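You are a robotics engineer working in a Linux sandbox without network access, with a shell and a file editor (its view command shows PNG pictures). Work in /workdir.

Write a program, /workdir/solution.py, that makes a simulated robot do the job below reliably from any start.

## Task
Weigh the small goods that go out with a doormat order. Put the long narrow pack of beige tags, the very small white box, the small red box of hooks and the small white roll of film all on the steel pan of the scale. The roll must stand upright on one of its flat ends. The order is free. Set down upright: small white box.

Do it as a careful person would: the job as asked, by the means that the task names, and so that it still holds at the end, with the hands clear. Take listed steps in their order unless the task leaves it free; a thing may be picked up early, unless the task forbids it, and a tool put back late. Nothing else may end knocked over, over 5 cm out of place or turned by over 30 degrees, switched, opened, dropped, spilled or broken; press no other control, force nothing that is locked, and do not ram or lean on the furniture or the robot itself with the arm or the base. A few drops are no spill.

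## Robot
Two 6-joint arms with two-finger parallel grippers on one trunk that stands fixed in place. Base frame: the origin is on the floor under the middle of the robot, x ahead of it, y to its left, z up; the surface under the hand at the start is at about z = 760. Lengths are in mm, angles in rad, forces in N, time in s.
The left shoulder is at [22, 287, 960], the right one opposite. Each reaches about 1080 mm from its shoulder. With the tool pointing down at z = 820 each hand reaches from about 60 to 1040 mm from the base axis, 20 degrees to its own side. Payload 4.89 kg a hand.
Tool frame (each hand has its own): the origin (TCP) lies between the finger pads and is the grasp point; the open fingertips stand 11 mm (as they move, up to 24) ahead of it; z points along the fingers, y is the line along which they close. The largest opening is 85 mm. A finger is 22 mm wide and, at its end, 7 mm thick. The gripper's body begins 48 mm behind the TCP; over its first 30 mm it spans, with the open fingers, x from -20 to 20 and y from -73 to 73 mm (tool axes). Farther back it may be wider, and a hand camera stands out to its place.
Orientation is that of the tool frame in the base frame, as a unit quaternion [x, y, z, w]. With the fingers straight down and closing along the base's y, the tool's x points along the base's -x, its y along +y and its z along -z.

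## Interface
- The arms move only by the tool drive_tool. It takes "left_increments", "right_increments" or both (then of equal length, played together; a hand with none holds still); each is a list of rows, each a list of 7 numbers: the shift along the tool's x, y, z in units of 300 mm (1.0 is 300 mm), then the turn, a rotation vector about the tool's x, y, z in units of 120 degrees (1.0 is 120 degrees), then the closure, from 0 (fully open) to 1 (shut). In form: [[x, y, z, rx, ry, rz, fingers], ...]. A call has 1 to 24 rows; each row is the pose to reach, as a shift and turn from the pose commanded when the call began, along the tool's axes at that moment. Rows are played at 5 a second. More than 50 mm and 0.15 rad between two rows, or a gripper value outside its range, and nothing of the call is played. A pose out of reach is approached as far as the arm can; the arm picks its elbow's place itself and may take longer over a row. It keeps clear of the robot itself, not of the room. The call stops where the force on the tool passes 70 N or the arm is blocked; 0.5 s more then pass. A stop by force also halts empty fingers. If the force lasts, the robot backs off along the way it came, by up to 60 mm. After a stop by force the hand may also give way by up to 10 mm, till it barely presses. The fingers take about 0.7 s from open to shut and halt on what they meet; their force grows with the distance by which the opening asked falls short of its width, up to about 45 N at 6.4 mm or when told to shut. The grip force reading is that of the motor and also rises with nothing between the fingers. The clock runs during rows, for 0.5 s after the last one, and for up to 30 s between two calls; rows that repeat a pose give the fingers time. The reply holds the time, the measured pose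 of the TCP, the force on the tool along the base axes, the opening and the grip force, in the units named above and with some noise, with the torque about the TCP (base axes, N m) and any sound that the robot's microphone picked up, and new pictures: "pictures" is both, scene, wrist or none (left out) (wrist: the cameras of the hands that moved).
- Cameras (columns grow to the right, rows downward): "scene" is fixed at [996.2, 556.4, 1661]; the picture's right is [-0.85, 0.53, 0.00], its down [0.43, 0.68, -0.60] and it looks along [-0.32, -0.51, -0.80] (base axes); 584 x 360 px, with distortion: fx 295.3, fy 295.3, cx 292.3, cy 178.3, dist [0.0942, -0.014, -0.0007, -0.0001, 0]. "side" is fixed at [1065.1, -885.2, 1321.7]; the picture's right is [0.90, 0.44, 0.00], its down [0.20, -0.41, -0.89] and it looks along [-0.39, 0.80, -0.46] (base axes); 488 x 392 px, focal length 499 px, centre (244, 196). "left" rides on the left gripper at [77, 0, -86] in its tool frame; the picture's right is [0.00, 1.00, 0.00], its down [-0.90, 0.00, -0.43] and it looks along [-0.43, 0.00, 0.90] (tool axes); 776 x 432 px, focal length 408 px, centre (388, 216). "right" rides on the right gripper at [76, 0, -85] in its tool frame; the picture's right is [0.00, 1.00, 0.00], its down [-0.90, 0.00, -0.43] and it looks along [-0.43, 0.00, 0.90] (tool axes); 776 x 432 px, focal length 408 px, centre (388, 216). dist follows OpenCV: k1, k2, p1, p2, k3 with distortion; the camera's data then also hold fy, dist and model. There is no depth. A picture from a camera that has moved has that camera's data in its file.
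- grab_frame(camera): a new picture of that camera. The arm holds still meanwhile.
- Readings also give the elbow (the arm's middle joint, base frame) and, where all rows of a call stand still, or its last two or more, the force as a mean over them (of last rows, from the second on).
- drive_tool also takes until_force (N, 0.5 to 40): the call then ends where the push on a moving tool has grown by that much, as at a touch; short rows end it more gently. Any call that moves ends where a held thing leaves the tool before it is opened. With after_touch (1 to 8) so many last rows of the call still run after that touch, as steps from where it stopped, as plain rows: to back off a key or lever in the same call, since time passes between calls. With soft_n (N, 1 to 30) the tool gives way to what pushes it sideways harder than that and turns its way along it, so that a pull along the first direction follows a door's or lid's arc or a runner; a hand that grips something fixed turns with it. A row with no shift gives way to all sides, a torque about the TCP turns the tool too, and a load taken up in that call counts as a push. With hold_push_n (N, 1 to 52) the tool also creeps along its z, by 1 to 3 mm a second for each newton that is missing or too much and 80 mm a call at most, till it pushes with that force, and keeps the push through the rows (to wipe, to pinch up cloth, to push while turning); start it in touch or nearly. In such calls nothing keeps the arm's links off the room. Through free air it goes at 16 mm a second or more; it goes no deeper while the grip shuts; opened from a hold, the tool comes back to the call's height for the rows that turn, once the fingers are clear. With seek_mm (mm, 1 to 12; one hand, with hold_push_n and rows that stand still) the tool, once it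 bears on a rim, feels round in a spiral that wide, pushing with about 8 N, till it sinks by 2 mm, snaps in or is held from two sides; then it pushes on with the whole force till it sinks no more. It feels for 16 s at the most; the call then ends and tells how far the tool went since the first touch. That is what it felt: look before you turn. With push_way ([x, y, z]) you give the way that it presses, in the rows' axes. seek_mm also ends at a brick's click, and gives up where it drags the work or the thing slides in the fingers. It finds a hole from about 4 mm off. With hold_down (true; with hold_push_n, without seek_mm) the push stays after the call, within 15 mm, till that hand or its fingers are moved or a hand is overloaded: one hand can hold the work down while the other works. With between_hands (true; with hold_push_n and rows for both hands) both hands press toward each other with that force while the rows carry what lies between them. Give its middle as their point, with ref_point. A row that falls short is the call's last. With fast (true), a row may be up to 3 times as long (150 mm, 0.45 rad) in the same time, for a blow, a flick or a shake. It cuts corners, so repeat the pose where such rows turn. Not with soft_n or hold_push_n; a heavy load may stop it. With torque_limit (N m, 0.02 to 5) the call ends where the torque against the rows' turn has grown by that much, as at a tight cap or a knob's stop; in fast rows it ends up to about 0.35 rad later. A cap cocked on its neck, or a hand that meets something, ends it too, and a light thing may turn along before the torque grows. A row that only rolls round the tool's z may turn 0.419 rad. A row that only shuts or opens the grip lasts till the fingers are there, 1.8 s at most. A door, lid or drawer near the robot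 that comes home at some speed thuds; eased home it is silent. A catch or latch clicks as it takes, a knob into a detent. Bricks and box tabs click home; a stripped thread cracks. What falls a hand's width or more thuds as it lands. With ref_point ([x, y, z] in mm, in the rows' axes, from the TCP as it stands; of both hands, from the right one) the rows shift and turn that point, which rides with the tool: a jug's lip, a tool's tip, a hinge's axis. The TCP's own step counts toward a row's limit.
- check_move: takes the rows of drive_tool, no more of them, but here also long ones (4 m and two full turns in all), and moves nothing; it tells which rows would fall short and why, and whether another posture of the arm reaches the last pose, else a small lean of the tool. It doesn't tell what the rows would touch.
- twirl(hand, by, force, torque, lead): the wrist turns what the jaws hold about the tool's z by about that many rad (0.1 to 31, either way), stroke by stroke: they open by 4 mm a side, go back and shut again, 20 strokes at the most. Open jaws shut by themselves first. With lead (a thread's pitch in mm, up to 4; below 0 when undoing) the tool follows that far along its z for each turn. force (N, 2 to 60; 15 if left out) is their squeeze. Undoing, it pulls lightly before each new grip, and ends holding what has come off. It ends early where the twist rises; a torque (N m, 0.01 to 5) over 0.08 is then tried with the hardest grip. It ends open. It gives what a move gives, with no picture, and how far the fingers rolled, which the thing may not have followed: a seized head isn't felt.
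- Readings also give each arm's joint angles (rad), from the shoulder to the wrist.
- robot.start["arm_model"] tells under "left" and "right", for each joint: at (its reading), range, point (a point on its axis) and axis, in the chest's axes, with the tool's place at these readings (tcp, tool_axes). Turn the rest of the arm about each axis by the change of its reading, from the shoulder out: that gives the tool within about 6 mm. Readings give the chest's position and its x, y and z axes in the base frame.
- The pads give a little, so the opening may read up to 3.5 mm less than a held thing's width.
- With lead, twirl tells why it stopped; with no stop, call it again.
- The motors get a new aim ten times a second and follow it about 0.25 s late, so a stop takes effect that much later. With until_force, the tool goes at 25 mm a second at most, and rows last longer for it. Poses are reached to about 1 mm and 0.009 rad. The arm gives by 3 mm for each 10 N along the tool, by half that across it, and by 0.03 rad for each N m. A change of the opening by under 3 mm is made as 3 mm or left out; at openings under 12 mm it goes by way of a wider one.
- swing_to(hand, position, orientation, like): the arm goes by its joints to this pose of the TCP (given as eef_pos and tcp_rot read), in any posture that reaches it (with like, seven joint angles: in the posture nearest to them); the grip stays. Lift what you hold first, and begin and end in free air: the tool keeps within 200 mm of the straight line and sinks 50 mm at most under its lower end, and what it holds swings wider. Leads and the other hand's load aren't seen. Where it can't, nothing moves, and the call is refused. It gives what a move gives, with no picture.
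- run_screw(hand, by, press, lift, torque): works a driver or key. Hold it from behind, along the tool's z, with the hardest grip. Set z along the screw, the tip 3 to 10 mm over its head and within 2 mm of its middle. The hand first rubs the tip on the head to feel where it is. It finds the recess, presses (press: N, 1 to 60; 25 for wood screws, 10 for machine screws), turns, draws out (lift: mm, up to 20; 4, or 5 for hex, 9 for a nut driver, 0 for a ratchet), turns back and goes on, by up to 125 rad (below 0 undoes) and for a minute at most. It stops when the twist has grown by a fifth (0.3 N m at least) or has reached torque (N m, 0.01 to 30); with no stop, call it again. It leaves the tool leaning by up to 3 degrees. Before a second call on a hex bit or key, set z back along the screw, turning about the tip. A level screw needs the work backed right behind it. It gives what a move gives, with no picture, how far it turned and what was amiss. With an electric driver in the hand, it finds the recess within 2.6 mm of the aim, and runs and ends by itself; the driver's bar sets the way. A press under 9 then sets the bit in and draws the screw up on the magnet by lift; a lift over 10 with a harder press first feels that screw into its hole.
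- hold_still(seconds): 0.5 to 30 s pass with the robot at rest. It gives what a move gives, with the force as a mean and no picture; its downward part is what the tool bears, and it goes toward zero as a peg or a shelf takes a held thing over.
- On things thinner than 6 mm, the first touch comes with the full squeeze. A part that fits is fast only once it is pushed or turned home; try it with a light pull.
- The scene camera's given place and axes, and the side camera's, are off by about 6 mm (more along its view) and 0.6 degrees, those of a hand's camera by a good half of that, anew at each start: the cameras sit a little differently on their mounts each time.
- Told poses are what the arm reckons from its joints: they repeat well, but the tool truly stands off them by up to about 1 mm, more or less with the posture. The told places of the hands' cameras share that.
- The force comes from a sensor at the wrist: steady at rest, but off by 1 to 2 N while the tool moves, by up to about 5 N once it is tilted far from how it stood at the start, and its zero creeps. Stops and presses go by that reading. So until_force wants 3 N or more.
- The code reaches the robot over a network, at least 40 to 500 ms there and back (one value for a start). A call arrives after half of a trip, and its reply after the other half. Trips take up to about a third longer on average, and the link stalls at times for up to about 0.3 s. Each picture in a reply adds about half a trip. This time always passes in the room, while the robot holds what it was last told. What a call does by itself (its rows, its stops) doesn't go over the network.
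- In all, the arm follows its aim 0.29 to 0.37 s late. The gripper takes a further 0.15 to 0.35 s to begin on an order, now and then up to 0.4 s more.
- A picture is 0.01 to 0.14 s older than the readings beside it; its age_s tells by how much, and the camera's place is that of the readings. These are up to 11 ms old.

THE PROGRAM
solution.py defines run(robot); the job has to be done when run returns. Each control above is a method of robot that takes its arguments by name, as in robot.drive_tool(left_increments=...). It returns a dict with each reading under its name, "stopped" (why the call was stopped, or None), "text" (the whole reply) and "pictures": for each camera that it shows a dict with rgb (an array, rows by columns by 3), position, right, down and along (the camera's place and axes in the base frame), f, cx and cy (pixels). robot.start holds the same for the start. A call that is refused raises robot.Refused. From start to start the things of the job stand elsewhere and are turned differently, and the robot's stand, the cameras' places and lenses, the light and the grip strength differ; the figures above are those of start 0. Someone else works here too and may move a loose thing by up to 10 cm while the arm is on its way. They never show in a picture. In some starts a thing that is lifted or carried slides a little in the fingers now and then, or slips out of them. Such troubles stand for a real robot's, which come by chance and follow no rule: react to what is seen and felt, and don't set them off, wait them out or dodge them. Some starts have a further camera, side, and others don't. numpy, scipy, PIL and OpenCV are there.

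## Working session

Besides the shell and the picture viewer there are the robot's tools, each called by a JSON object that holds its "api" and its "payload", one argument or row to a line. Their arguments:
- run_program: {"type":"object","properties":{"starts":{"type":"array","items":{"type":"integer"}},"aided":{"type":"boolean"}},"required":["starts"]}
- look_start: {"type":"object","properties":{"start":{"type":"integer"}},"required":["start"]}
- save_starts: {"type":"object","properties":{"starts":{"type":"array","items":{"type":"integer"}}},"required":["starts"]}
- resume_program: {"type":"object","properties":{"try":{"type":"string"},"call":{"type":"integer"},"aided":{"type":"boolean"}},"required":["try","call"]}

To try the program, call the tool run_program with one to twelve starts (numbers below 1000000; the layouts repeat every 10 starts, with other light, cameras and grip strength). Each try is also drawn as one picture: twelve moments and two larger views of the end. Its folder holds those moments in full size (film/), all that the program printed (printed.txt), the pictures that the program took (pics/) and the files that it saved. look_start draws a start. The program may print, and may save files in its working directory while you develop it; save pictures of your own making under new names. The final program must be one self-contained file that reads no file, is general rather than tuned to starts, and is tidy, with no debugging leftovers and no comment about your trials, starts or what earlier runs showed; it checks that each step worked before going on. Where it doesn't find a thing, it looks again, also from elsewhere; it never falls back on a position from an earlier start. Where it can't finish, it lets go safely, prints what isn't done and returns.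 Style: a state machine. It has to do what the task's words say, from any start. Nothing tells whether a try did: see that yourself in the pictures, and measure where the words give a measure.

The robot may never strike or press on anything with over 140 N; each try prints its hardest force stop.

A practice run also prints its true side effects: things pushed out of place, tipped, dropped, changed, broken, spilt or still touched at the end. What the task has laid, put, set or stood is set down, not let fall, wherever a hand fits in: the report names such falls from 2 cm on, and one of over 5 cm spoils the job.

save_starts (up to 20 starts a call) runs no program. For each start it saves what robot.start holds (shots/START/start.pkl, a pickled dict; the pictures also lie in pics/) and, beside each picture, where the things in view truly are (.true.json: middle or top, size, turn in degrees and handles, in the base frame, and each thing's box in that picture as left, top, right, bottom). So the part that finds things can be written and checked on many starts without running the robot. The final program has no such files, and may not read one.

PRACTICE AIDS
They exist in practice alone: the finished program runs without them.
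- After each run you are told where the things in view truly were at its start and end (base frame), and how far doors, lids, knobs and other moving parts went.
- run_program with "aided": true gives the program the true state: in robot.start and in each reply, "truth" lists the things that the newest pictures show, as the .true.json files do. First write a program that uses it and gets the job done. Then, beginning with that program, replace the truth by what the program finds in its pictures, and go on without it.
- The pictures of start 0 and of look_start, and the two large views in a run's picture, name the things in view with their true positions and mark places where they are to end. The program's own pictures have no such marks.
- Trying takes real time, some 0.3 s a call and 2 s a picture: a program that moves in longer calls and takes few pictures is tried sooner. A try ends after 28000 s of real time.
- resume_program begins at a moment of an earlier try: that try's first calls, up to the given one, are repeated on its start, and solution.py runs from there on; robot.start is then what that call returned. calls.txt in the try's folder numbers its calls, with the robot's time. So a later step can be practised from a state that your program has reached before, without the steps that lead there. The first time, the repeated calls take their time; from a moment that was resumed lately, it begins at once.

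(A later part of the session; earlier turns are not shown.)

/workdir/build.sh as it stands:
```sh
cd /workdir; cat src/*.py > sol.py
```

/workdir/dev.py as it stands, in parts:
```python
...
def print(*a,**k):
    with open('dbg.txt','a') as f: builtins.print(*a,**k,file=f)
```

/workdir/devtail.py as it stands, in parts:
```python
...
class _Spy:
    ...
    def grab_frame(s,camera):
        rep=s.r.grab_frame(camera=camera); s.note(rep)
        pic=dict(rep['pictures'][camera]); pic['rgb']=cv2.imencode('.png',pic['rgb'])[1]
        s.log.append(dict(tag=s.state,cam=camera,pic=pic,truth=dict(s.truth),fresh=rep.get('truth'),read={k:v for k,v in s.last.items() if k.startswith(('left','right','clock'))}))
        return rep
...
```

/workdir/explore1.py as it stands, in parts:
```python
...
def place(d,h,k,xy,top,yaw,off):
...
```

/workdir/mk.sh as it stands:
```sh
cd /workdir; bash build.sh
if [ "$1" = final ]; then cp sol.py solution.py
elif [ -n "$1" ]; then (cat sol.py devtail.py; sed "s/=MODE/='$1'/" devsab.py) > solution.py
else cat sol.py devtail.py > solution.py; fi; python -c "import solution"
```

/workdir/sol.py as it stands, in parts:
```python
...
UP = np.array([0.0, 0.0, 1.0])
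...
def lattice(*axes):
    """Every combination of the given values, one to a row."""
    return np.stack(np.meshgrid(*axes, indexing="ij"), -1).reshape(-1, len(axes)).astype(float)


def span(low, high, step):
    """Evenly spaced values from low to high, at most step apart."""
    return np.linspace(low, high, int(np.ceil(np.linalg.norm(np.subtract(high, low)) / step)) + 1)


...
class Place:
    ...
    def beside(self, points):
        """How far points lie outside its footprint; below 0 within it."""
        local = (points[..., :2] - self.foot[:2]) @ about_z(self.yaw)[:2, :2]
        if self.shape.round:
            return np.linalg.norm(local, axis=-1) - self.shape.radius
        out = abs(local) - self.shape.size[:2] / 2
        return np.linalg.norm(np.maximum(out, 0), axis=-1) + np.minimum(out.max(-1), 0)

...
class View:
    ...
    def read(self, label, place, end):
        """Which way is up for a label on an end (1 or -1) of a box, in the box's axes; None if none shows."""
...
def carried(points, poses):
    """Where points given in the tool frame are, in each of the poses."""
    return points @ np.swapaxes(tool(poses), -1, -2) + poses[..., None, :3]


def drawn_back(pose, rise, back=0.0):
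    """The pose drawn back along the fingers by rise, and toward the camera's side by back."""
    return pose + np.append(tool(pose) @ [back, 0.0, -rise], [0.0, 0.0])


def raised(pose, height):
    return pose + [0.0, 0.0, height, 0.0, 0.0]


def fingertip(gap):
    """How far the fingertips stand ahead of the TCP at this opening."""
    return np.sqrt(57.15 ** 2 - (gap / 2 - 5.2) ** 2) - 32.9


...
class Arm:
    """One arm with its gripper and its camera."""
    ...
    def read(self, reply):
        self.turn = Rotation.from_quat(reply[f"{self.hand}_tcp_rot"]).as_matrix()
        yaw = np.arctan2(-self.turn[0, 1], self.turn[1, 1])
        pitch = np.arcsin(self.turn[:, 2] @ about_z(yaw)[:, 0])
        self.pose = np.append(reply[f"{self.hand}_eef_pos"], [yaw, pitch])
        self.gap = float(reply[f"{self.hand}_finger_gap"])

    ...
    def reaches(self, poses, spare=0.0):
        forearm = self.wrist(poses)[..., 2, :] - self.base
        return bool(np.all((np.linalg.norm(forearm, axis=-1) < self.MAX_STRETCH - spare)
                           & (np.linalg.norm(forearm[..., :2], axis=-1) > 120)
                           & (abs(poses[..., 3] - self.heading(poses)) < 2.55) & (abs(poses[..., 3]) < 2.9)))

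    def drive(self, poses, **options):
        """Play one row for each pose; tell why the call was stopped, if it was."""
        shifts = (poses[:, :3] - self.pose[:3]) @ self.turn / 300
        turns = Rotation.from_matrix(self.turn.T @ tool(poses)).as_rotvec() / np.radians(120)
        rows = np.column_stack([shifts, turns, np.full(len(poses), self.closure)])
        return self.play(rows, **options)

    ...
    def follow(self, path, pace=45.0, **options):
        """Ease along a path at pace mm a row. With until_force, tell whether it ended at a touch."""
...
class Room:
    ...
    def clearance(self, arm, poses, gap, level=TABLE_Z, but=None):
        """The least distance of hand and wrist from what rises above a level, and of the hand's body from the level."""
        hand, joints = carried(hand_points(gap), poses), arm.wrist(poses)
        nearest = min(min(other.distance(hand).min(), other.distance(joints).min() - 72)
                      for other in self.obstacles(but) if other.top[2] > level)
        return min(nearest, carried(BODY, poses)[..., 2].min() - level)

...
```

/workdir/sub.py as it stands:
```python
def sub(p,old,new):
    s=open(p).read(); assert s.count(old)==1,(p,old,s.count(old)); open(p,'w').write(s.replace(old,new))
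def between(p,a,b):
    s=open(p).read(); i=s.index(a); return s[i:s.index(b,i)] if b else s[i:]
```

```bash
cd /workdir; cat src/60_plan.py
```

```text
# ---------------------------------------------------------------- how to hold a thing, and where to put it

@dataclass(eq=False)
class Thing:
    """One of the goods, and what is known of it."""
    name: str
    shapes: list            # the ways it can rest, upright first
    slot: tuple             # its spot on the pan: behind the middle, and to the left of it
    stands: bool            # it has to end upright
    label: np.ndarray = None    # print on one of its ends, which tells its top from its bottom
    place: Place = None
    set_down: bool = False  # a hand has put it where it is
    fallen: bool = False    # it may rest in another way than it did
    shaken: bool = False    # it has had a fall, and hasn't been seen right side up since
    upside: tuple = (0, 0, 1)   # where its label says that its top is, in the axes of its place
    balked: Arm = None      # an arm that has found no way to move it from where it is
    tries: int = 0
    missed_at: list = field(default_factory=list)

    @property
    def lies(self):
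        return self.stands and (self.place.shape is not self.shapes[0] or self.upside[2] < -0.5)

    def credit(self, place):
        """How far a fit is believed: less if it isn't upright, or where the thing was sought in vain."""
        return place.score - 0.04 * (place.shape is not self.shapes[0]) - 0.2 * sum(place.apart(one) < 15 for one in self.missed_at)


@dataclass(eq=False)
class Grasp:
    """A way to hold a shape; turn is the hand's yaw less the shape's."""
    shape: Shape
    turn: float
    pitch: float
    depth: float            # how far the fingertips reach past the middle
    shift: float = 0.0      # how far from the middle they take it
    spare: float = 24.0     # how much wider than the shape they open
    tipped: "Grasp" = None  # the same hold once the shape has been tipped

    @property
    def lengthwise(self):
        return not self.shape.round and abs(np.sin(self.turn)) > 0.5

    @property
    def width(self):
        return self.shape.size[0 if self.lengthwise else 1]

    @property
    def breadth(self):
        """The shape's level size across the line along which the fingers close."""
        return self.shape.size[1 if self.lengthwise else 0]

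    @property
    def opening(self):
        return min(self.width + self.spare, MAX_GAP)

    @property
    def lift(self):
        """How far the hand has to rise for its fingertips to pass over the shape."""
        return max(22.0, self.shape.size[2] / 2 + self.depth + 5)

    def pose(self, place):
        yaw = wrap(place.yaw + self.turn)
        tips = np.append(place.middle + about_z(yaw)[:, 0] * self.shift, [yaw, self.pitch])
        return drawn_back(tips, fingertip(self.width) - self.depth)

    def way_in(self, place):
        """From high over the shape, by a last look just above it, to the grasp."""
        pose = self.pose(place)
        return np.array([drawn_back(pose, 125, 15), drawn_back(pose, self.lift + 15, 12), drawn_back(pose, self.lift + 5), pose])

    def way_up(self, place):
        """The quarter turn about the shape's middle that tips it, clear of the table."""
        aloft = replace(place, foot=place.foot + UP * (self.breadth / 4 + self.shape.size[2] / 4 + 12))
        return np.array([replace(self, pitch=pitch).pose(aloft) for pitch in span(self.pitch, self.tipped.pitch, 0.13)])

    def after_tipping(self, place):
        return Place(self.tipped.shape, place.foot, place.yaw + self.turn - self.tipped.turn)

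    def tip(self, direction):
        """A direction in the shape's axes, as it lies in those of the tipped shape."""
        return about_z(self.tipped.turn) @ about_y(self.pitch - self.tipped.pitch) @ about_z(-self.turn) @ direction

    def sweep(self, place):
        """The poses that the hand passes on its way in, and then as it lifts the shape or tips it."""
        if self.tipped:
            return np.vstack([self.way_in(place), self.way_up(place), self.tipped.way_in(self.after_tipping(place))])
        return np.vstack([self.way_in(place), raised(self.pose(place), self.lift + 30)])


def grip_depth(shape, pitch):
    """As deep as leaves the fingertips clear of what the shape rests on."""
    return min(8.0, (shape.size[2] / 2 - 3 - 11 * abs(np.sin(pitch))) / np.cos(pitch))


def plain_grasps(shape):
    turns = span(-np.pi, np.pi, np.pi / 12 if shape.round else np.pi / 2)[1:]
    shifts = (0.0,) if shape.round else (0.0, -0.14, 0.14, -0.28, 0.28)
    for turn, pitch, shift, spare in lattice(turns, (0.0, 0.25, -0.25, 0.5, -0.5, 0.65, -0.75, -0.95), shifts, (24.0, 14.0)):
        grasp = Grasp(shape, turn, pitch, grip_depth(shape, pitch), spare=spare)
        if grasp.width + 12 < MAX_GAP:
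            yield replace(grasp, shift=shift * grasp.breadth), 4 * abs(pitch) + 4 * abs(shift) + (24 - spare) / 10 + grasp.lengthwise


def tipping_grasps(thing):
    """Leaning holds that give the thing a quarter turn toward upright as the hand leans over the other way."""
    shape = thing.place.shape
    after = thing.shapes[1] if shape is thing.shapes[0] else thing.shapes[0]
    for turn, (pitch, end) in itertools.product(np.arange(4) * np.pi / 2, np.radians([(35, -55), (-55, 35)])):
        grasp = Grasp(shape, turn, pitch, min(grip_depth(shape, pitch), grip_depth(after, end)))
        grasp.tipped = Grasp(after, 0.0 if grasp.width == after.size[1] else np.pi / 2, end, grasp.depth)
        if grasp.breadth == after.size[2] and grasp.tip(thing.upside)[2] > -0.5:
            yield grasp, 0.0


def best_grasp(room, arm, thing, place, grasps, least_room=3.0):
    """The handiest of the (grasp, cost) pairs that the arm reaches without touching anything."""
    ranked = [(cost + 0.3 * abs(wrap(place.yaw + grasp.turn)), grasp) for grasp, cost in grasps]
    best = (np.inf, None)
    for cost, grasp in sorted(ranked, key=lambda pair: pair[0]):
        if cost >= best[0]:
            break
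        poses = grasp.sweep(place)
        if arm.reaches(poses, 20.0):
            free = room.clearance(arm, poses, grasp.opening, place.foot[2], thing)
            cost += max(0.0, 14 - free) / 4
            if free > least_room and cost < best[0]:
                best = (cost, grasp)
    return best[1]


def next_grasp(room, arm, thing):
    """A tipping grasp for what has been laid ready for one, else a plain grasp."""
    tipping = tipping_grasps(thing) if thing.lies and thing.set_down else []
    return (best_grasp(room, arm, thing, thing.place, tipping)
            or best_grasp(room, arm, thing, thing.place, plain_grasps(thing.place.shape)))


def drag_way(room, arm, thing):
    """Where shut fingertips can press on the thing's top, and the shift that draws it clear of its neighbours."""
    place = thing.place
    others = [other for other in room.obstacles(thing) if other.top[2] > place.foot[2]]
    shifts = [shift for shift in circle(60.0, 0.0, 12)
              if place.foot[2] == TABLE_Z or room.on_pan(replace(place, foot=place.foot + shift), 10)]
    shifts.sort(key=lambda shift: -min(other.beside(place.points + part * shift).min() for other in others for part in (0.3, 1.0)))
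    best = (3.0, None, None)
    for shift, (yaw, pitch) in itertools.product(shifts[:1], lattice(span(-2.8, 2.8, 0.2), (0.0, 0.3, -0.3))):
        touch = drawn_back(np.append(place.top + UP * 11 * abs(np.sin(pitch)), [yaw, pitch]), fingertip(0.0))
        poses = np.array([raised(touch, 120), raised(touch, 40), touch, touch + np.append(shift, [0.0, 0.0])])
        if arm.reaches(poses, 20.0):
            merit = min(room.clearance(arm, poses, 0.0, place.foot[2], thing), 15.0) - abs(pitch) - 0.1 * abs(yaw)
            best = max(best, (merit, touch, shift), key=lambda one: one[0])
    return best[1:]


def can_put(room, arm, thing, grasp, place, room_round):
    """Whether the hand can set the thing down at this place, let go and draw back."""
    pose = grasp.pose(place)
    poses = np.array([pose, raised(pose, 40), drawn_back(pose, 100)])
    points = place.points + UP * 5
    return (min(other.distance(points).min() for other in room.obstacles(thing) if other.top[2] > place.foot[2]) > room_round
            and arm.reaches(poses) and room.clearance(arm, poses, grasp.opening, place.foot[2], thing) > 10)


def pan_places(room, arm, thing, grasp):
    """Free places on the pan, those nearest to the thing's slot first."""
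    options = lattice(span(-90, 60, 10), span(-130, 130, 10), np.radians([0, -45, 45, -90, 90]))
    costs = np.linalg.norm(options[:, :2] - thing.slot, axis=1) + 50 * abs(options[:, 2])
    for behind, aside, yaw in options[np.argsort(costs)]:
        place = Place(grasp.shape, room.by_pan(behind, aside, PAN_Z), room.pan.yaw + yaw - grasp.turn)
        if room.on_pan(place, 20) and can_put(room, arm, thing, grasp, place, 18):
            yield place


def table_places(room, arm, taker, thing, grasp):
    """Bare places beside the scale from which the taker can pick the thing up, the roomiest first."""
    obstacles, ranked = room.obstacles(thing), []
    for behind, aside, yaw in lattice(span(-150, 90, 20), span(240, 480, 20), np.radians([0, -45, 45, -90, 90])):
        place = Place(grasp.shape, room.by_pan(behind, aside, TABLE_Z), yaw - grasp.turn)
        rim = (place.points[:, None] + circle(25, 0, 6)).reshape(-1, 3)
        crowding = max(0.0, 130 - min(other.beside(place.points).min() for other in obstacles))
        litter = 1 - room.bare[room.cells(rim)].mean()
        ranked.append((crowding + 1000 * litter + 0.25 * place.apart(thing.place) + 25 * abs(wrap(yaw - arm.pose[3])), place))
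    onward = tipping_grasps(thing) if thing.lies else plain_grasps(grasp.shape)
    onward = [(one, cost) for one, cost in onward if cost == 0]
    for _, place in sorted(ranked, key=lambda pair: pair[0]):
        if can_put(room, arm, thing, grasp, place, 40) and best_grasp(room, taker, thing, place, onward, 18.0):
            yield place


def spread(places, count):
    """The first few places that aren't next to an earlier one."""
    kept = []
    for place in places:
        if all(place.apart(other) > 45 for other in kept):
            kept.append(place)
            yield place
        if len(kept) == count:
            return
```

```bash
cd /workdir; cat src/70_job.py
```

```text
# ---------------------------------------------------------------- the state machine

LOOKOUTS = (
    ("right", (500, -400, 1230)), ("right", (420, -100, 1100)), ("right", (620, -60, 1100)),
    ("left", (710, 350, 1040)), ("left", (680, 230, 1100)), ("left", (450, 150, 1100)),
)
SURE = 0.72         # a fit that one picture is trusted for
LIKELY = 0.5        # a fit that counts where another picture agrees
MAX_TRIES = 16
MAX_STOPS = 8
CARRY_PACE = 20.0


class Job:
    """Each state is a method that does one step, checks it, and returns the state that follows."""

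    def __init__(self, robot):
        self.robot = robot
        self.arms = {hand: Arm(robot, hand) for hand in ("right", "left")}
        self.things = [
            Thing("red box of hooks", SHAPES["red"], (-40, -100), stands=False),
            Thing("small white box", SHAPES["white"], (20, -50), stands=True, label=WHITE_BOX_LABEL),
            Thing("roll of film", SHAPES["roll"], (-40, 10), stands=True),
            Thing("pack of tags", SHAPES["tags"], (0, 110), stands=False),
        ]
        self.room = Room(self.things)
        self.weigher = self.arm = self.arms["right"]
        self.thing = self.grasp = self.goal = self.doubted = None
        self.goals = iter(())
        self.unchecked = []
        self.surveys = self.stops = 0

    def run(self):
        state = self.find_scale
        while state:
            try:
                state = state()
            except Slipped:
                state = self.lost_hold
            except (Stuck, self.robot.Refused):
                self.stops += 1
                state = self.back_off if self.stops < MAX_STOPS else self.finish

    # ------------------------------------------------------------ states

    def find_scale(self):
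        """Look for the pan from higher up than the scale reaches."""
        for hand, (x, y, _) in LOOKOUTS:
            pose = np.array([x, y, SCALE_TOP + 50, 0.0, 0.0])
            if not self.arms[hand].reaches(pose):
                continue
            self.go(self.arms[hand], pose)
            found = self.arm.look().find(PAN, PAN_Z - PAN.size[2], WORK_AREA, 1)
            if found and found[0].score > 0.68:
                self.room.pan = found[0]
                self.weigher = min(self.arms.values(), key=lambda arm: np.linalg.norm(arm.base - found[0].foot))
                return self.calibrate
        return self.finish

    def calibrate(self):
        """Let each hand camera see its own fingers against the light table beside the scale."""
        for arm in self.arms.values():
            pictures = []
            for behind, aside in ((-150, 330), (-220, 360), (-170, 400), (-120, 370)):
                self.go(arm, np.append(self.room.by_pan(behind, aside, TABLE_Z + 140), [0.0, 0.0]))
                pictures.append(arm.picture())
                if len(pictures) > 1 and arm.calibrate(pictures):
                    break
        return self.survey

    def survey(self):
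        """Look over the whole table, from other places each time, for the things whose place isn't known."""
        variant = np.array([[0, 0, 0, 0, 0], [-30, 40, 0, -0.4, 0], [30, -40, 0, 0.4, 0]])[self.surveys % 3]
        views = []
        for hand, spot in reversed(LOOKOUTS):
            pose = np.append(spot, [0.0, 0.0]) + variant
            if self.can_look(self.arms[hand], pose):
                self.go(self.arms[hand], pose)
                views.append(self.arm.look())
        if self.room.unseen:
            self.room.map_out(views)
        self.surveys += 1
        for thing in sorted(self.things, key=lambda one: -one.shapes[0].size.prod()):
            if thing.place is None:
                ways = itertools.product(thing.shapes, (TABLE_Z, PAN_Z)) if thing.fallen else [(thing.shapes[0], TABLE_Z)]
                found = [one for shape, level in ways for one in locate(views, shape, level, self.area(level, WORK_AREA))]
                thing.place = self.likeliest(thing, [one for one in found if one.score > 0.3])
                thing.fallen |= thing.place is None
        return self.survey if self.room.unseen and self.surveys == 1 else self.choose

    def choose(self):
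        """Take up the first thing that isn't done, with the arm that can grasp it."""
        pending = [thing for thing in self.things if not self.done(thing) and thing.tries < MAX_TRIES]
        if not pending:
            return self.verify
        lost = [thing for thing in pending if thing.place is None]
        for thing in lost:
            thing.tries += 3
        if lost:
            return self.survey
        for thing in pending:
            for arm in sorted(self.arms.values(), key=lambda one: (one is thing.balked, one is not self.weigher)):
                grasp = next_grasp(self.room, arm, thing)
                if grasp:
                    self.thing, self.arm, self.grasp = thing, arm, grasp
                    thing.tries += 1
                    return self.look_closer
        self.thing = pending[0]
        self.thing.tries += 3
        self.arm = min(self.arms.values(), key=lambda arm: np.linalg.norm(arm.base - self.thing.place.foot))
        return self.drag_clear

    def drag_clear(self):
        """No grasp fits between the thing and its neighbours: draw it away from them with the shut fingertips."""
        arm, thing = self.arm, self.thing
        if not self.seek(0.0) or self.done(thing) or next_grasp(self.room, arm, thing):
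            return self.choose
        touch, shift = drag_way(self.room, arm, thing)
        if touch is None:
            return self.choose
        self.go(arm, raised(touch, 120))
        arm.set_gap(0.0)
        arm.follow([raised(touch, 20)], 15.0)
        if arm.follow([raised(touch, -8)], 1.5, until_force=3):
            arm.follow([arm.pose + np.append(shift, [0.0, 0.0])], 6.0, hold_push_n=5, push_way=(-UP @ arm.turn).tolist())
            thing.place = replace(thing.place, foot=thing.place.foot + shift)
        thing.set_down, thing.fallen = False, True
        self.withdraw(120)
        return self.check

    def look_closer(self):
        """Find the thing from close by."""
        thing = self.thing
        if not self.seek(self.grasp.pose(thing.place)[3]) or self.done(thing):
            return self.choose
        return self.read_label if thing.shaken and thing.label is not None else self.fit_grasp

    def read_label(self):
        """After a fall a box may rest on its top or on either side: the print on one of its ends tells."""
        thing, place = self.thing, self.thing.place
        axis = about_z(place.yaw)[:, 0]
        ends = sorted((1, -1), key=lambda end: end * axis[0]) if place.shape.size[0] > place.shape.size[2] else []
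        for end in ends:
            pose = self.facing(place.middle, end * axis)
            if pose is not None:
                self.go(self.arm, pose)
                upside = self.arm.look().read(thing.label, place, end)
                if upside is not None:
                    thing.upside = upside
                    break
        thing.shaken = thing.lies
        return self.fit_grasp

    def fit_grasp(self):
        """Choose the grasp anew for what has been seen."""
        self.grasp = next_grasp(self.room, self.arm, self.thing)
        return self.approach if self.grasp else self.choose

    def approach(self):
        """Come down to just over the thing, and see that it is still there."""
        arm, thing = self.arm, self.thing
        place = thing.place
        high, low = self.grasp.way_in(place)[:2]
        if np.linalg.norm((high - arm.pose) * [1, 1, 1, 100, 100]) > 30:
            self.go(arm, high)
        arm.set_gap(self.grasp.opening)
        arm.follow([low], 25.0)
        view = arm.look()
        found = [*view.find(place.shape, place.foot[2], around(place.foot, 24), 1),
                 view.refine(place.shape, np.append(place.foot, place.yaw), 2.0)]
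        seen = max(found, key=lambda one: one.score)
        if seen.score > LIKELY and seen.agrees(place, 9):
            thing.place = replace(place, foot=np.append((place.foot + seen.foot)[:2] / 2, place.foot[2]),
                                  yaw=place.yaw + wrap(seen.yaw - place.yaw, np.pi) / 2)
        elif not (self.doubted and self.doubted.agrees(place, 6)):
            self.doubted = place
            self.withdraw(80)
            return self.choose
        return self.pick_up

    def pick_up(self):
        """Feel the way down round the thing and close; the gap tells whether it is held, and by which sides."""
        arm, thing, grasp = self.arm, self.thing, self.grasp
        above, pose = grasp.way_in(thing.place)[2:]
        arm.follow([above], 10.0)
        if not arm.follow([pose], 5.0, until_force=8):
            arm.set_gap(0.0)
            alike = [shape for shape in thing.shapes if shape.size[0] == grasp.shape.size[0] and not grasp.lengthwise]
            felt = min([grasp, *(replace(grasp, shape=shape) for shape in alike if not grasp.tipped)],
                       key=lambda one: abs(one.width - 0.5 - arm.gap))
            if abs(felt.width - 0.5 - arm.gap) < 4:
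                arm.holding = True
                self.grasp = replace(felt, depth=grasp.depth + (felt.shape.size[2] - grasp.shape.size[2]) / 2)
                thing.place = replace(thing.place, shape=felt.shape)
                thing.set_down = thing.fallen = False
                return self.tip_up if grasp.tipped else self.choose_goals
            thing.missed_at.append(thing.place)
            arm.set_gap(max(grasp.opening, min(arm.gap + 12, MAX_GAP)))
        thing.set_down, thing.fallen = False, True
        self.withdraw(100)
        return self.check

    def tip_up(self):
        """Lift what isn't upright and give it a quarter turn; it goes back on the same spot."""
        thing, grasp = self.thing, self.grasp
        self.arm.follow(grasp.way_up(thing.place), CARRY_PACE)
        self.grasp, thing.place, thing.upside = grasp.tipped, grasp.after_tipping(thing.place), grasp.tip(thing.upside)
        self.goals = itertools.chain([thing.place], spread(table_places(self.room, self.arm, self.weigher, thing, self.grasp), 2))
        return self.carry

    def choose_goals(self):
        """List where the held thing may go: the pan, else a spot on the table, else back where it was."""
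        room, arm, thing = self.room, self.arm, self.thing
        on_pan = pan_places(room, arm, thing, self.grasp) if arm is self.weigher and not thing.lies else []
        on_table = table_places(room, arm, self.weigher, thing, self.grasp)
        self.goals = itertools.chain(spread(on_pan, 2), spread(on_table, 2), [thing.place])
        return self.carry

    def carry(self):
        """Bring the thing over the next goal that there is a way to."""
        arm, grasp, place = self.arm, self.grasp, self.thing.place
        held = grasp.pose(place)
        load = (place.points - held[:3]) @ tool(held)
        for self.goal in self.goals:
            way = self.room.low_way(arm, grasp.pose(self.goal), self.thing, load, grasp.lift)
            if way is not None:
                arm.follow(way, CARRY_PACE)
                return self.set_down
        return self.let_go

    def set_down(self):
        """Lower the thing till it touches, and let go only if that is at the height of its goal."""
        arm, pose = self.arm, self.grasp.pose(self.goal)
        arm.follow([raised(pose, 21)], 12.0)
        if not arm.follow([raised(pose, -8)], 1.5, until_force=4) or arm.pose[2] > pose[2] + 16:
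            arm.follow([raised(pose, 35)], 12.0)
            return self.carry
        arm.set_gap(self.grasp.opening)
        self.thing.place, self.thing.set_down, self.thing.balked = self.goal, True, None
        self.unchecked = list(self.things)
        self.withdraw(100)
        return self.check

    def let_go(self):
        """With no goal left, lower the thing onto what is under it."""
        self.thing.balked = self.arm
        self.arm.follow([np.r_[self.arm.pose[:2], TABLE_Z + 15, self.arm.pose[3:]]], 2.0, until_force=4)
        return self.lost_hold

    def lost_hold(self):
        """The thing is no longer held: it should be somewhere under the hand."""
        arm, thing = self.arm, self.thing
        level = PAN_Z if self.room.pan.beside(arm.pose[:3]) < 0 else TABLE_Z
        thing.place = replace(thing.place, foot=np.append(arm.pose[:2], level))
        thing.set_down, thing.fallen, thing.shaken, thing.upside = False, True, True, UP
        self.unchecked = list(self.things)
        arm.set_gap(self.grasp.opening)
        self.withdraw(80)
        return self.check

    def check(self):
        """See where the thing is now."""
        if self.seek(self.arm.pose[3]) and self.thing in self.unchecked:
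            self.unchecked.remove(self.thing)
        return self.choose

    def back_off(self):
        """A move has failed: rise a little, and go on another way."""
        if self.arm.reaches(raised(self.arm.pose, 30)):
            self.arm.follow([raised(self.arm.pose, 30)], 10.0)
        if self.arm.holding:
            return self.carry
        if self.thing:
            self.thing.fallen = True
        return self.choose if self.surveys else self.find_scale

    def verify(self):
        """See that all that was put on the pan still stands there; look closer at what doesn't show."""
        self.unchecked = [thing for thing in self.unchecked if self.done(thing)]
        for pose in itertools.islice(self.viewpoints(self.weigher, self.room.pan.top + UP * 100, self.room.pan.yaw), 2):
            if self.unchecked:
                self.go(self.weigher, pose)
                view = self.weigher.look()
                self.unchecked = [thing for thing in self.unchecked if not self.still_there(view, thing.place)]
        if not self.unchecked:
            return self.finish
        self.thing = self.unchecked.pop()
        return self.check

    def finish(self):
        """Let go, take the hands away, and tell what isn't done."""
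        for arm in (self.arm, *self.arms.values()):
            try:
                if arm.holding:
                    self.let_go()
                    arm.set_gap(self.grasp.opening)
                self.park(arm)
            except (Slipped, Stuck, self.robot.Refused):
                print(f"The {arm.hand} hand couldn't be taken clear.")
        left = [thing.name for thing in self.things if not self.done(thing)]
        print("Not done: " + ", ".join(left) + "." if left else "All four things are on the pan.")

    # ------------------------------------------------------------ steps that the states share

    def done(self, thing):
        return bool(thing.set_down and thing.place and not thing.lies and self.room.on_pan(thing.place, 3))

    def park(self, arm):
        if np.linalg.norm(arm.pose - arm.rest) > 15:
            arm.follow(self.room.free_way(arm, arm.rest))

    def go(self, arm, pose):
        """Move an empty hand to a pose, with the other one out of its way."""
        for self.arm in self.arms.values():
            if self.arm is not arm:
                self.park(self.arm)
        self.arm = arm
        arm.follow(self.room.free_way(arm, pose))

    def withdraw(self, distance):
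        """Draw the empty hand back along its fingers, and open it."""
        poses = [drawn_back(self.arm.pose, rise) for rise in (distance, distance / 2)]
        self.arm.follow([pose for pose in poses if self.arm.reaches(pose)][:1] or poses[1:], 25.0)
        self.arm.set_gap(MAX_GAP)

    def can_look(self, arm, pose):
        return arm.reaches(pose) and self.room.clearance(arm, pose, MAX_GAP) > 20

    def viewpoints(self, arm, spot, yaw):
        """Poses from which the hand's camera sees a spot: first from close by, then from other sides."""
        for rise, turn in ((130, 0.0), (170, 0.7), (170, -0.7), (260, 0.0), (130, 1.3), (130, -1.3)):
            poses = [drawn_back(np.append(spot, [yaw + turn, pitch]), rise, 0.45 * rise - 39) for pitch in (0.0, 0.3)]
            yield from [pose for pose in poses if self.can_look(arm, pose)][:1]

    def facing(self, spot, normal):
        """The pose from which the hand's camera sees a side of a thing most squarely, if there is one."""
        poses = [drawn_back(np.append(spot, angles), 70, -8) for angles in lattice(span(-2.8, 2.8, 0.2), (0.0, 0.4))]
        poses.sort(key=lambda pose: tool(pose) @ CAMERA_AXIS @ normal + 0.05 * abs(pose[3] - self.arm.pose[3]))
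        return next((pose for pose in poses if tool(pose) @ CAMERA_AXIS @ normal < -0.25 and self.can_look(self.arm, pose)), None)

    def area(self, level, area):
        """The part of an area in which there is something at this level to rest on."""
        return np.clip(area, *around(self.room.pan.foot, 170)) if level == PAN_Z else area

    def likeliest(self, thing, places):
        possible = [place for place in places if self.room.bears(place, thing)]
        return max(possible, key=thing.credit, default=None)

    def still_there(self, view, place):
        return any(one.score > LIKELY + 0.1 and one.agrees(place, 10)
                   for one in view.find(place.shape, place.foot[2], around(place.foot, 18)))

    def seek(self, yaw):
        """Look for the thing round where it should be, from more sides till it is sure; tell if it was found."""
        thing, arm, earlier = self.thing, self.arm, []
        expected = thing.place
        ways = list(itertools.product(thing.shapes, (TABLE_Z, PAN_Z)) if thing.fallen else [(expected.shape, expected.foot[2])])
        for count, pose in enumerate(self.viewpoints(arm, expected.top, yaw)):
            self.go(arm, pose)
            view = arm.look()
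            area = around(expected.foot, 130 + 30 * count)
            found = [one for shape, level in ways for one in view.find(shape, level, self.area(level, area)) if one.score > LIKELY]
            seen = self.likeliest(thing, found)
            if seen and (thing.credit(seen) > SURE or any(seen.agrees(other, 6) for other in earlier)):
                thing.place = replace(seen, yaw=expected.yaw + wrap(seen.yaw - expected.yaw, np.pi))
                thing.set_down &= seen.shape is expected.shape and seen.foot[2] == expected.foot[2]
                thing.shaken |= thing.lies
                return True
            earlier += found
        thing.missed_at.append(expected)
        thing.place, thing.set_down, thing.fallen = None, False, True
        return False


def run(robot):
    Job(robot).run()
```

```bash
cd /workdir; cat devtail.py devsab.py ds.sh; ls runs; cat runs/016_start1/calls.txt | sed -n 1,10p
```

```text
# ======== development wrapper (not part of the final program)
import pickle as _pk, time as _t, traceback as _tb
def _say(*a):
    with open('dbg.txt','a') as f: print(*a,file=f)
class _Spy:
    def __init__(s,r): s.r=r; s.start=r.start; s.Refused=r.Refused; s.log=[]; s.truth={}; s.clock=0; s.state='start'; s.n=0; s.last=dict(r.start)
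    def note(s,rep):
        s.n+=1; s.last.update(rep); s.clock=s.last['clock']
        for t in (rep.get('truth') or []): s.truth[t['name']]=t
    def drive_tool(s,**k):
        try: rep=s.r.drive_tool(**k)
        except s.r.Refused as e: _say('   REFUSED',e); raise
        s.note(rep); h='left' if 'left_increments' in k else 'right'
        if rep['stopped']: _say('   stop#%d'%s.n,rep['stopped'][:90],np.round(rep[h+'_eef_pos']),rep[h+'_finger_gap'],rep[h+'_force'])
        return rep
    def grab_frame(s,camera):
        rep=s.r.grab_frame(camera=camera); s.note(rep)
        pic=dict(rep['pictures'][camera]); pic['rgb']=cv2.imencode('.png',pic['rgb'])[1]
        s.log.append(dict(tag=s.state,cam=camera,pic=pic,truth=dict(s.truth),fresh=rep.get('truth'),read={k:v for k,v in s.last.items() if k.startswith(('left','right','clock'))}))
        return rep
_N={'red':'red box of hooks','small':'small white box','roll':'white film roll','pack':'pack of kraft tags'}
def _pl(p): return 'None' if p is None else '%s %s y%.0f s%.2f'%('x'.join('%d'%v for v in p.shape.size),np.round(p.foot).astype(int),np.degrees(wrap(p.yaw,np.pi)),p.score)
def _wrap(name):
    f=getattr(Job,name)
    def g(self):
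        spy=self.robot; t0=_t.process_time(); spy.state=name+' '+(self.thing.name if self.thing else '')
        try: nxt=f(self)
        except (Slipped,Stuck) as e: _say('%6.1f #%d p%d %s RAISED %r'%(spy.clock,spy.n,len(spy.log),name,e)); raise
        th=self.thing; x=''
        if name=='survey':
            x='\n    '.join(['pan '+_pl(self.room.pan)]+[_pl(c) for c in self.room.clutter]+[t.name+' '+_pl(t.place) for t in self.things]+[str([a.offset.round(1) for a in self.arms.values()])])
        elif name=='read_label': x='upside %s'%(th.upside,)
        elif th and name in('fit_grasp','approach','check'):
            T=spy.truth.get(_N[th.name.split()[0]]); x=th.name.split()[0]+' '+_pl(th.place)
            if T and th.place: x+=' err %s tilt %s'%(np.round(th.place.middle-T['centre']).astype(int),T['tilt'])
            if name=='fit_grasp' and self.grasp and th.place: G=self.grasp; x+=' | %s yaw %.0f p %.2f w %d sh %.0f op %d%s'%(self.arm.hand,np.degrees(G.pose(th.place)[3]),G.pitch,G.width,G.shift,G.opening,' TIP' if G.tipped else '')
        elif name=='pick_up': x='gap %.1f'%self.arm.gap
        elif name=='carry': x='to '+_pl(self.goal)
        if name not in('choose_goals',) and not (name=='choose' and nxt.__name__=='look_closer') and not (name=='look_closer' and nxt.__name__=='fit_grasp'):
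            _say('%6.1f #%d p%d %s>%s (%.0fs) %s'%(spy.clock,spy.n,len(spy.log),name,nxt.__name__ if nxt else None,_t.process_time()-t0,x))
        return nxt
    g.__name__=name; setattr(Job,name,g)
for _n in 'find_scale calibrate survey choose drag_clear look_closer read_label fit_grasp approach pick_up tip_up choose_goals carry set_down let_go lost_hold check back_off verify finish'.split(): _wrap(_n)
def run(robot):
    spy=_Spy(robot)
    try: Job(spy).run()
    except Exception: _say(_tb.format_exc()); raise
    finally: _pk.dump(spy.log,open('log.pkl','wb'))

# ======== practice-only: lay things on their side / let them go on the way
import random as _rnd
_MODE=MODE
_plan={}
def _setup(job):
    r=_rnd.Random(int(abs(sum(job.robot.start['left_eef_pos'])*1000+job.robot.start['pictures']['left']['rgb'].sum())))
    job._r=r
    for t in job.things:
        k=t.name.split()[0]
        if _MODE=='lay': _plan[k]={'small':[r.choice(['lay','layL'])],'roll':[]}.get(k,[])
        elif _MODE=='near': _plan[k]={'small':['near'],'pack':[None,'near']}.get(k,[])
        else: _plan[k]=[r.choice(['drop','drop','edge']) for _ in range(2)] if k in('red','small') else ['drop',None,r.choice(['drop','edge'])]
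    _say('PLAN',_plan)
_lc=Job.fit_grasp
def _fit_grasp(self):
    if not _plan: _setup(self)
    nxt=_lc(self); k=self.thing.name.split()[0]
    if _plan[k] and _plan[k][0] in('lay','layL') and nxt.__name__=='approach':
        want=_plan[k][0]=='layL'; th=self.thing
        gs=[(replace(g,tipped=replace(g,pitch=-1.0)),c) for g,c in plain_grasps(th.place.shape) if g.lengthwise==want and g.pitch==0 and g.shift==0]
        def ok(g):
            P=np.vstack([g.way_in(th.place),g.way_up(th.place)]); P=np.vstack([P,drawn_back(P[-1],80)])
            return self.arm.reaches(P[:-1]) and self.room.clearance(self.arm,P,g.opening,th.place.foot[2],th)>3
        g=next((g for g,c in sorted(gs,key=lambda p:p[1]+abs(wrap(th.place.yaw+p[0].turn))) if ok(g)),None)
        if g: self.grasp=replace(g,tipped=None)
        else: _say('no way to lay'); _plan[k].insert(0,'relay')
    return nxt
_fit_grasp.__name__='fit_grasp';Job.fit_grasp=_fit_grasp
_ca=Job.carry
def _carry(self):
    k=self.thing.name.split()[0]; what=_plan[k].pop(0) if _plan[k] else None
    arm,grasp,place=self.arm,self.grasp,self.thing.place
    if what in('lay','layL'):
        w=replace(grasp,tipped=replace(grasp,pitch=-1.0)).way_up(place)
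        arm.follow(w,20); arm.follow([raised(w[-1],-30)],2,until_force=4); arm.follow([raised(arm.pose,4)],2)
        _say('SAB',what,k); arm.set_gap(grasp.opening); raise Slipped
    if what=='near':
        pl=Place(grasp.shape,self.room.by_pan(-40,300,760),self._r.choice([.8,-.8])*(k=='small')-grasp.turn)
        pl.foot[1]-=pl.points[:,1].min()-(self.room.pan.foot[1]+160+self._r.uniform(3,9))
        P=grasp.pose(pl); h=next(h for h in range(0,150,5) if self.room.clearance(arm,raised(P,h),grasp.width+10,760,self.thing)>5)
        arm.follow([raised(arm.pose,140),raised(P,140),raised(P,h)],20); _say('SAB near',k,h)
        arm.set_gap(grasp.width+10); raise Slipped
    if what=='relay':
        self.goals=iter([Place(grasp.shape,self.room.by_pan(-190,350,TABLE_Z),self._r.uniform(-.5,.5)+(np.pi/2 if _plan[k][0]=='layL' else 0))]); what=None
    if what:
        held=grasp.pose(place); load=(place.points-held[:3])@tool(held)
        for goal in self.goals:
            way=self.room.low_way(arm,grasp.pose(goal),self.thing,load,grasp.lift)
            if way is None: continue
            n=self._r.randrange(3,len(way))
            if what=='edge': n=int(np.argmin(abs(self.room.pan.beside(way[:,:3])-self._r.uniform(-15,15))))+1
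            arm.follow(way[:n],20); _say('SAB',what,k,arm.pose.round(1),'beside pan %.0f'%self.room.pan.beside(arm.pose[:3]))
            arm.set_gap(min(grasp.width+10,85)); raise Slipped
    return _ca(self)
_carry.__name__='carry';Job.carry=_carry
# compact digest of a try's log: survey, oddities only
for r in "$@"; do echo "== $r $(cat $r/printed.txt | tail -2)"; python - $r/dbg.txt <<'P'
import sys,re
L=open(sys.argv[1]).read().split('\n');errs=[];sc=[]
for i,l in enumerate(L):
    m=re.search(r's(\d\.\d\d)(?: err \[(.*?)\] tilt (\S+))?',l)
    normal=re.search(r'find_scale>calibrate|calibrate>survey|fit_grasp>approach|approach>pick_up|pick_up>choose_goals|carry>set_down|set_down>check|check>choose|choose>verify|verify>finish|finish>None|changed by as much',l)
    odd=not normal
    if normal and m and re.search('fit_grasp|approach>|check>',l):
        if float(m[1])<.75 or (m[2] and (max(abs(int(v)) for v in m[2].split())>4 or float(m[3])>3)): odd=True
        if 'fit_grasp' in l and (' p 0.00' not in l or 'TIP' in l): odd=True
    if 'None' in l and 'finish>None' not in l: odd=True
    if l.startswith('    ') and m and float(m[1])>.6 and not l.startswith('    pan'): odd=False
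    if odd and l.strip(): print(re.sub(r'\s+',' ',l).replace('; the commanded pose is now the me','')[:150])
P
done
002_start0
003_start0
003_start1
003_start3
004_start10
004_start11
004_start14
004_start15
004_start16
004_start17
004_start5
004_start6
004_start7
004_start8
006_start2
007_start2
008_start11
008_start16
008_start17
008_start4
008_start8
008_start9
009_start0
009_start1
009_start11
009_start16
009_start3
009_start5
009_start6
009_start7
010_start1
010_start16
010_start2
010_start7
011_start1
011_start2
011_start4
011_start7
012_start1
012_start2
012_start4
012_start7
013_start1
014_start1
014_start2
014_start4
014_start7
015_start1
015_start16
015_start7
015_start9
016_start1
016_start4
016_start7
1 3.8 s drive_tool
2 6.1 s drive_tool
3 6.3 s grab_frame
4 11.8 s drive_tool
5 11.9 s grab_frame
6 13.9 s drive_tool
7 14.1 s grab_frame
8 18.1 s drive_tool
9 22.7 s drive_tool
10 22.9 s grab_frame
```

```bash
cd /workdir; grep -n -B6 -A6 "drag_clear" runs/016_start1/dbg.txt | cut -c1-220 | head -90
```

```text
56- 418.9 #143 p35 fit_grasp>approach (0s) pack 165x26x16 [559 -92 760] y0 s0.98 err [-1  0  0] tilt 0 | right yaw 0 p 0.00 w 26 sh 0 op 50
57- 424.4 #146 p36 approach>pick_up (1s) pack 165x26x16 [558 -92 760] y0 s0.98 err [-2  0  0] tilt 0
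58- 432.4 #149 p36 pick_up>choose_goals (0s) gap 25.6
59-SAB near pack 110
60- 444.9 #154 p36 lost_hold>check (0s) 
61- 446.9 #156 p37 check>choose (5s) pack 165x26x16 [ 671 -272  760] y-0 s0.97 err [-2  0  0] tilt 0
62: 446.9 #156 p37 choose>drag_clear (1s) 
63-   stop#162 stopped in row 18 (right hand): the force on the tool changed by as much as was asked; the [ 672. -264.  802.] 0.0 [-0.4, 0.3, 0.5]
64: 477.9 #163 p38 drag_clear RAISED Stuck('the hand fell short')
65- 479.9 #164 p38 back_off>choose (0s) 
66: 479.9 #164 p38 choose>drag_clear (1s) 
67-   stop#170 stopped in row 19 (right hand): the force on the tool changed by as much as was asked; the [ 673. -261.  802.] 0.0 [-0.7, 0.2, 0.6]
68: 508.2 #171 p39 drag_clear RAISED Stuck('the hand fell short')
69- 510.2 #172 p39 back_off>choose (0s) 
70: 510.2 #172 p39 choose>drag_clear (1s) 
71-   stop#178 stopped in row 19 (right hand): the force on the tool changed by as much as was asked; the [ 672. -259.  802.] 0.0 [-0.8, -0.2, 0.6]
72: 539.1 #179 p40 drag_clear RAISED Stuck('the hand fell short')
73- 541.0 #180 p40 back_off>choose (0s) 
74: 541.0 #180 p40 choose>drag_clear (1s) 
75-   stop#186 stopped in row 19 (right hand): the force on the tool changed by as much as was asked; the [ 669. -256.  802.] 0.0 [-0.8, 0.5, 1.0]
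76: 572.4 #189 p41 drag_clear>check (6s) 
77- 574.5 #191 p42 check>choose (2s) pack 165x26x16 [ 675 -231  760] y0 s0.99 err [0 3 0] tilt 0
78: 574.5 #191 p42 choose>drag_clear (1s) 
79-   stop#197 stopped in row 19 (right hand): the force on the tool changed by as much as was asked; the [ 674. -234.  799.] 0.0 [-0.3, -0.4, 0.7]
80: 607.6 #200 p43 drag_clear>check (6s) 
81- 609.3 #202 p44 check>choose (2s) pack 165x26x16 [ 676 -175  760] y4 s1.00 err [0 2 0] tilt 0
82- 609.3 #202 p44 choose>verify (0s) 
83- 616.0 #204 p45 verify>finish (2s) 
84- 620.6 #205 p45 finish>None (0s) 
```

```bash
cd /workdir; cat > solution.py <<'E'
import sys
exec(open('/workdir/sol.py').read())
def run(robot):
    arm=Arm.__new__(Arm); arm.robot=robot; arm.hand='right'; arm.closure=1.0; arm.holding=False; arm.read(robot.start)
    print(arm.pose)
    o=robot.drive_tool
    class R:
        def drive_tool(s,**k):
            r=o(**k); print(r['text'][:900]); return r
    arm.robot=R()
    try: arm.follow([arm.pose+[0,60,0,0,0]],6.0,hold_push_n=5,push_way=(-UP@arm.turn).tolist())
    except Stuck as e: print('stuck',e)
    print(arm.pose)
    robot.grab_frame(camera='right');robot.grab_frame(camera='scene')
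E
sed -n 158,165p runs/016_start1/calls.txt
```

```text
158 455.5 s grab_frame
159 465.6 s drive_tool
160 467.6 s drive_tool
161 470.3 s drive_tool
162 474.5 s drive_tool
163 477.9 s drive_tool
164 479.9 s drive_tool
165 485.6 s drive_tool
```

{"api": "resume_program", "payload": {
  "try": "016_start1",
  "call": 162,
  "aided": true
}}

```text
start 1: the program ran to its end; ended at 478 s after 3 calls; force stops 0; side effects: tag pack was dropped, not set down; picture: runs/017_start1/film.png
truly, at the start (base frame, mm): white film roll middle [892.0, 198.0, 792.0], turned -176.0 degrees; parcel scale pan top [710.0, -450.0, 865.0], turned -90.0 degrees; pack of kraft tags middle [892.0, 268.0, 769.0], turned -92.0 degrees; small white box middle [756.0, -28.0, 773.0], turned -27.0 degrees; red box of hooks middle [589.0, -213.0, 772.0], turned 135.0 degrees; parcel scale tare button middle [546.0, -510.0, 824.0], slid to -0.0 (shut 0.0, open 2.0); black divider board middle [672.0, 197.0, 835.0], turned -111.0 degrees; amber parcel tape middle [518.0, 129.0, 782.0], turned -90.0 degrees; yellow parcel tape middle [536.0, 234.0, 784.0], turned -90.0 degrees; parcel scale middle [690.0, -450.0, 970.0], turned -90.0 degrees; mat grip pack middle [661.0, 146.0, 776.0], turned -93.0 degrees; mat grip pack middle [671.0, 190.0, 776.0], turned -93.0 degrees; mat grip pack middle [663.0, 101.0, 776.0], turned -93.0 degrees; black grip box middle [697.0, 167.0, 797.0], turned -93.0 degrees; mat grip pack middle [669.0, 145.0, 768.0], turned -93.0 degrees; mat grip pack middle [659.0, 101.0, 768.0], turned -93.0 degrees
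truly, at the end (base frame, mm): white film roll middle [671.0, -443.0, 896.0], turned -177.0 degrees; parcel scale pan top [710.0, -450.0, 865.0], turned -90.0 degrees; pack of kraft tags middle [673.0, -271.0, 768.0], turned -90.0 degrees; small white box middle [730.0, -493.0, 878.0], turned 0.0 degrees; red box of hooks middle [671.0, -553.0, 877.0], turned 180.0 degrees; shipping label middle [705.0, -85.0, 761.0], its own corners [[664.0, -148.0, 761.0], [740.0, -152.0, 761.0], [747.0, -23.0, 761.0], [671.0, -18.0, 761.0]], 100% lying open; parcel scale middle [690.0, -450.0, 970.0], turned -90.0 degrees; mat grip pack middle [663.0, 101.0, 776.0], turned -93.0 degrees; mat grip pack middle [659.0, 101.0, 768.0], turned -93.0 degrees; used dark mailer middle [951.0, -10.0, 765.0], its own corners [[785.0, -110.0, 763.0], [1110.0, -150.0, 760.0], [1100.0, 85.0, 769.0], [810.0, 160.0, 761.0]], 100% lying open; mat grip pack middle [669.0, 145.0, 768.0], turned -93.0 degrees; mat grip pack middle [661.0, 146.0, 776.0], turned -93.0 degrees; orange crayon marker middle [759.0, 156.0, 774.0], turned 177.0 degrees; amber parcel tape middle [518.0, 129.0, 782.0], turned -90.0 degrees; black grip box middle [697.0, 167.0, 797.0], turned -93.0 degrees; mat grip pack middle [671.0, 190.0, 776.0], turned -93.0 degrees
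truly, parts that move: parcel scale tare button slides from 0 (shut) to 2 (open) mm: -0 at the start, -0 to -0 on the way, -0 at the end; stapler arm turns from 0 (shut) to 9 (open) degrees: -0 at the start, -0 to -0 on the way, -0 at the end
[ 6.71700000e+02 -2.64400000e+02  8.01700000e+02 -1.59982495e+00
  2.99638742e-01]
clock: 477.8
left_eef_pos: [389.1, 492.2, 1176.9]
left_tcp_rot: [0.0, 1.0, -0.002, 0.002]
left_force: [0.1, 0.0, -0.3]
left_wrist_torque: [-0.01, -0.01, -0.02]
left_finger_gap: 85.3
left_finger_force: 0.0
left_joint angles: [-0.628, -0.428, 0.0, 1.813, 1.386, 1.566, -0.628]
left_elbow: [-79.0, 310.9, 1347.0]
right_eef_pos: [672.5, -204.8, 785.7]
right_tcp_rot: [0.71, 0.688, -0.104, 0.102]
right_force: [-2.4, -2.1, 4.3]
right_wrist_torque: [-0.01, -0.1, 0.07]
right_finger_gap: 0.0
right_finger_force: 33.6
right_joint angles: [0.236, 0.695, 0.0, 1.606, 2.224, 1.855, 1.848]
right_elbow: [323.0, -350.1, 1287.1]
right joints allow a turn about the tool's z of: [1.222, -4.887]
chest position: [-0.2, 0.0, 959.9]
chest axes: [[1.0, 0.0, 0.0001], [0.0, 1.0, 0.0], [-0.0001, 0.0, 1.0]]
stuck the hand fell short
[ 6.72500000e+02 -2.04800000e+02  7.85700000e+02 -1.60201114e+00
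  2.92573965e-01]
```

```bash
cd /workdir; python - <<'E'
from sub import *
sub('src/60_plan.py','''    shifts.sort(key=lambda shift: -min(other.beside(place.points + part * shift).min() for other in others for part in (0.3, 1.0)))
    best = (3.0, None, None)
    for shift, (yaw, pitch) in itertools.product(shifts[:1], lattice(span(-2.8, 2.8, 0.2), (0.0, 0.3, -0.3))):
        touch = drawn_back(np.append(place.top + UP * 11 * abs(np.sin(pitch)), [yaw, pitch]), fingertip(0.0))
        poses = np.array([raised(touch, 120), raised(touch, 40), touch, touch + np.append(shift, [0.0, 0.0])])
        if arm.reaches(poses, 20.0):
            merit = min(room.clearance(arm, poses, 0.0, place.foot[2], thing), 15.0) - abs(pitch) - 0.1 * abs(yaw)
            best = max(best, (merit, touch, shift), key=lambda one: one[0])
    return best[1:]
''','''    shifts.sort(key=lambda shift: -min(other.beside(place.points + part * shift).min()
                                       for other in others for part in (0.3, 1.0)))
    best = (3.0, None, None)
    angles = lattice(span(-2.8, 2.8, 0.2), (0.0, 0.3, -0.3, 0.55, -0.55))
    for shift, (yaw, pitch) in itertools.product(shifts[:1], angles):
        touch = drawn_back(np.append(place.top, [yaw, pitch]), fingertip(0.0), -11 * np.sign(pitch))
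        poses = np.array([raised(touch, 120), raised(touch, 40), touch, touch + np.append(shift, [0.0, 0.0])])
        if arm.reaches(poses, 20.0):
            merit = min(room.clearance(arm, poses, 0.0, place.foot[2], thing), 12.0) - abs(pitch) - 0.1 * abs(yaw)
            best = max(best, (merit, touch, shift), key=lambda one: one[0])
    return best[1:]
''')
sub('src/70_job.py','''            arm.follow([arm.pose + np.append(shift, [0.0, 0.0])], 6.0, hold_push_n=5, push_way=(-UP @ arm.turn).tolist())
''','''            path = span(arm.pose, arm.pose + np.append(shift, [0.0, 0.0]), 5.0)
            arm.drive(path, hold_push_n=5, push_way=(-UP @ arm.turn).tolist())
''')
sub('src/70_job.py','''        self.thing.tries += 3
        self.arm = min''','''        self.thing.tries += 2
        self.arm = min''')
E
bash build.sh; python - <<'E'
from sol import *
for pitch in (.3,-.3,0):
    t=drawn_back(np.array([0,0,0,0.4,pitch]),fingertip(0.),-11*np.sign(pitch))
    print(carried(np.array([[11,0,fingertip(0.)],[-11,0,fingertip(0.)]]),t).round(1))
E
bash mk.sh near
```

```text
[[ 0.   0.   0. ]
 [19.4  8.2  6.5]]
[[-19.4  -8.2   6.5]
 [  0.    0.    0. ]]
[[-10.1  -4.3   0. ]
 [ 10.1   4.3   0. ]]
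```

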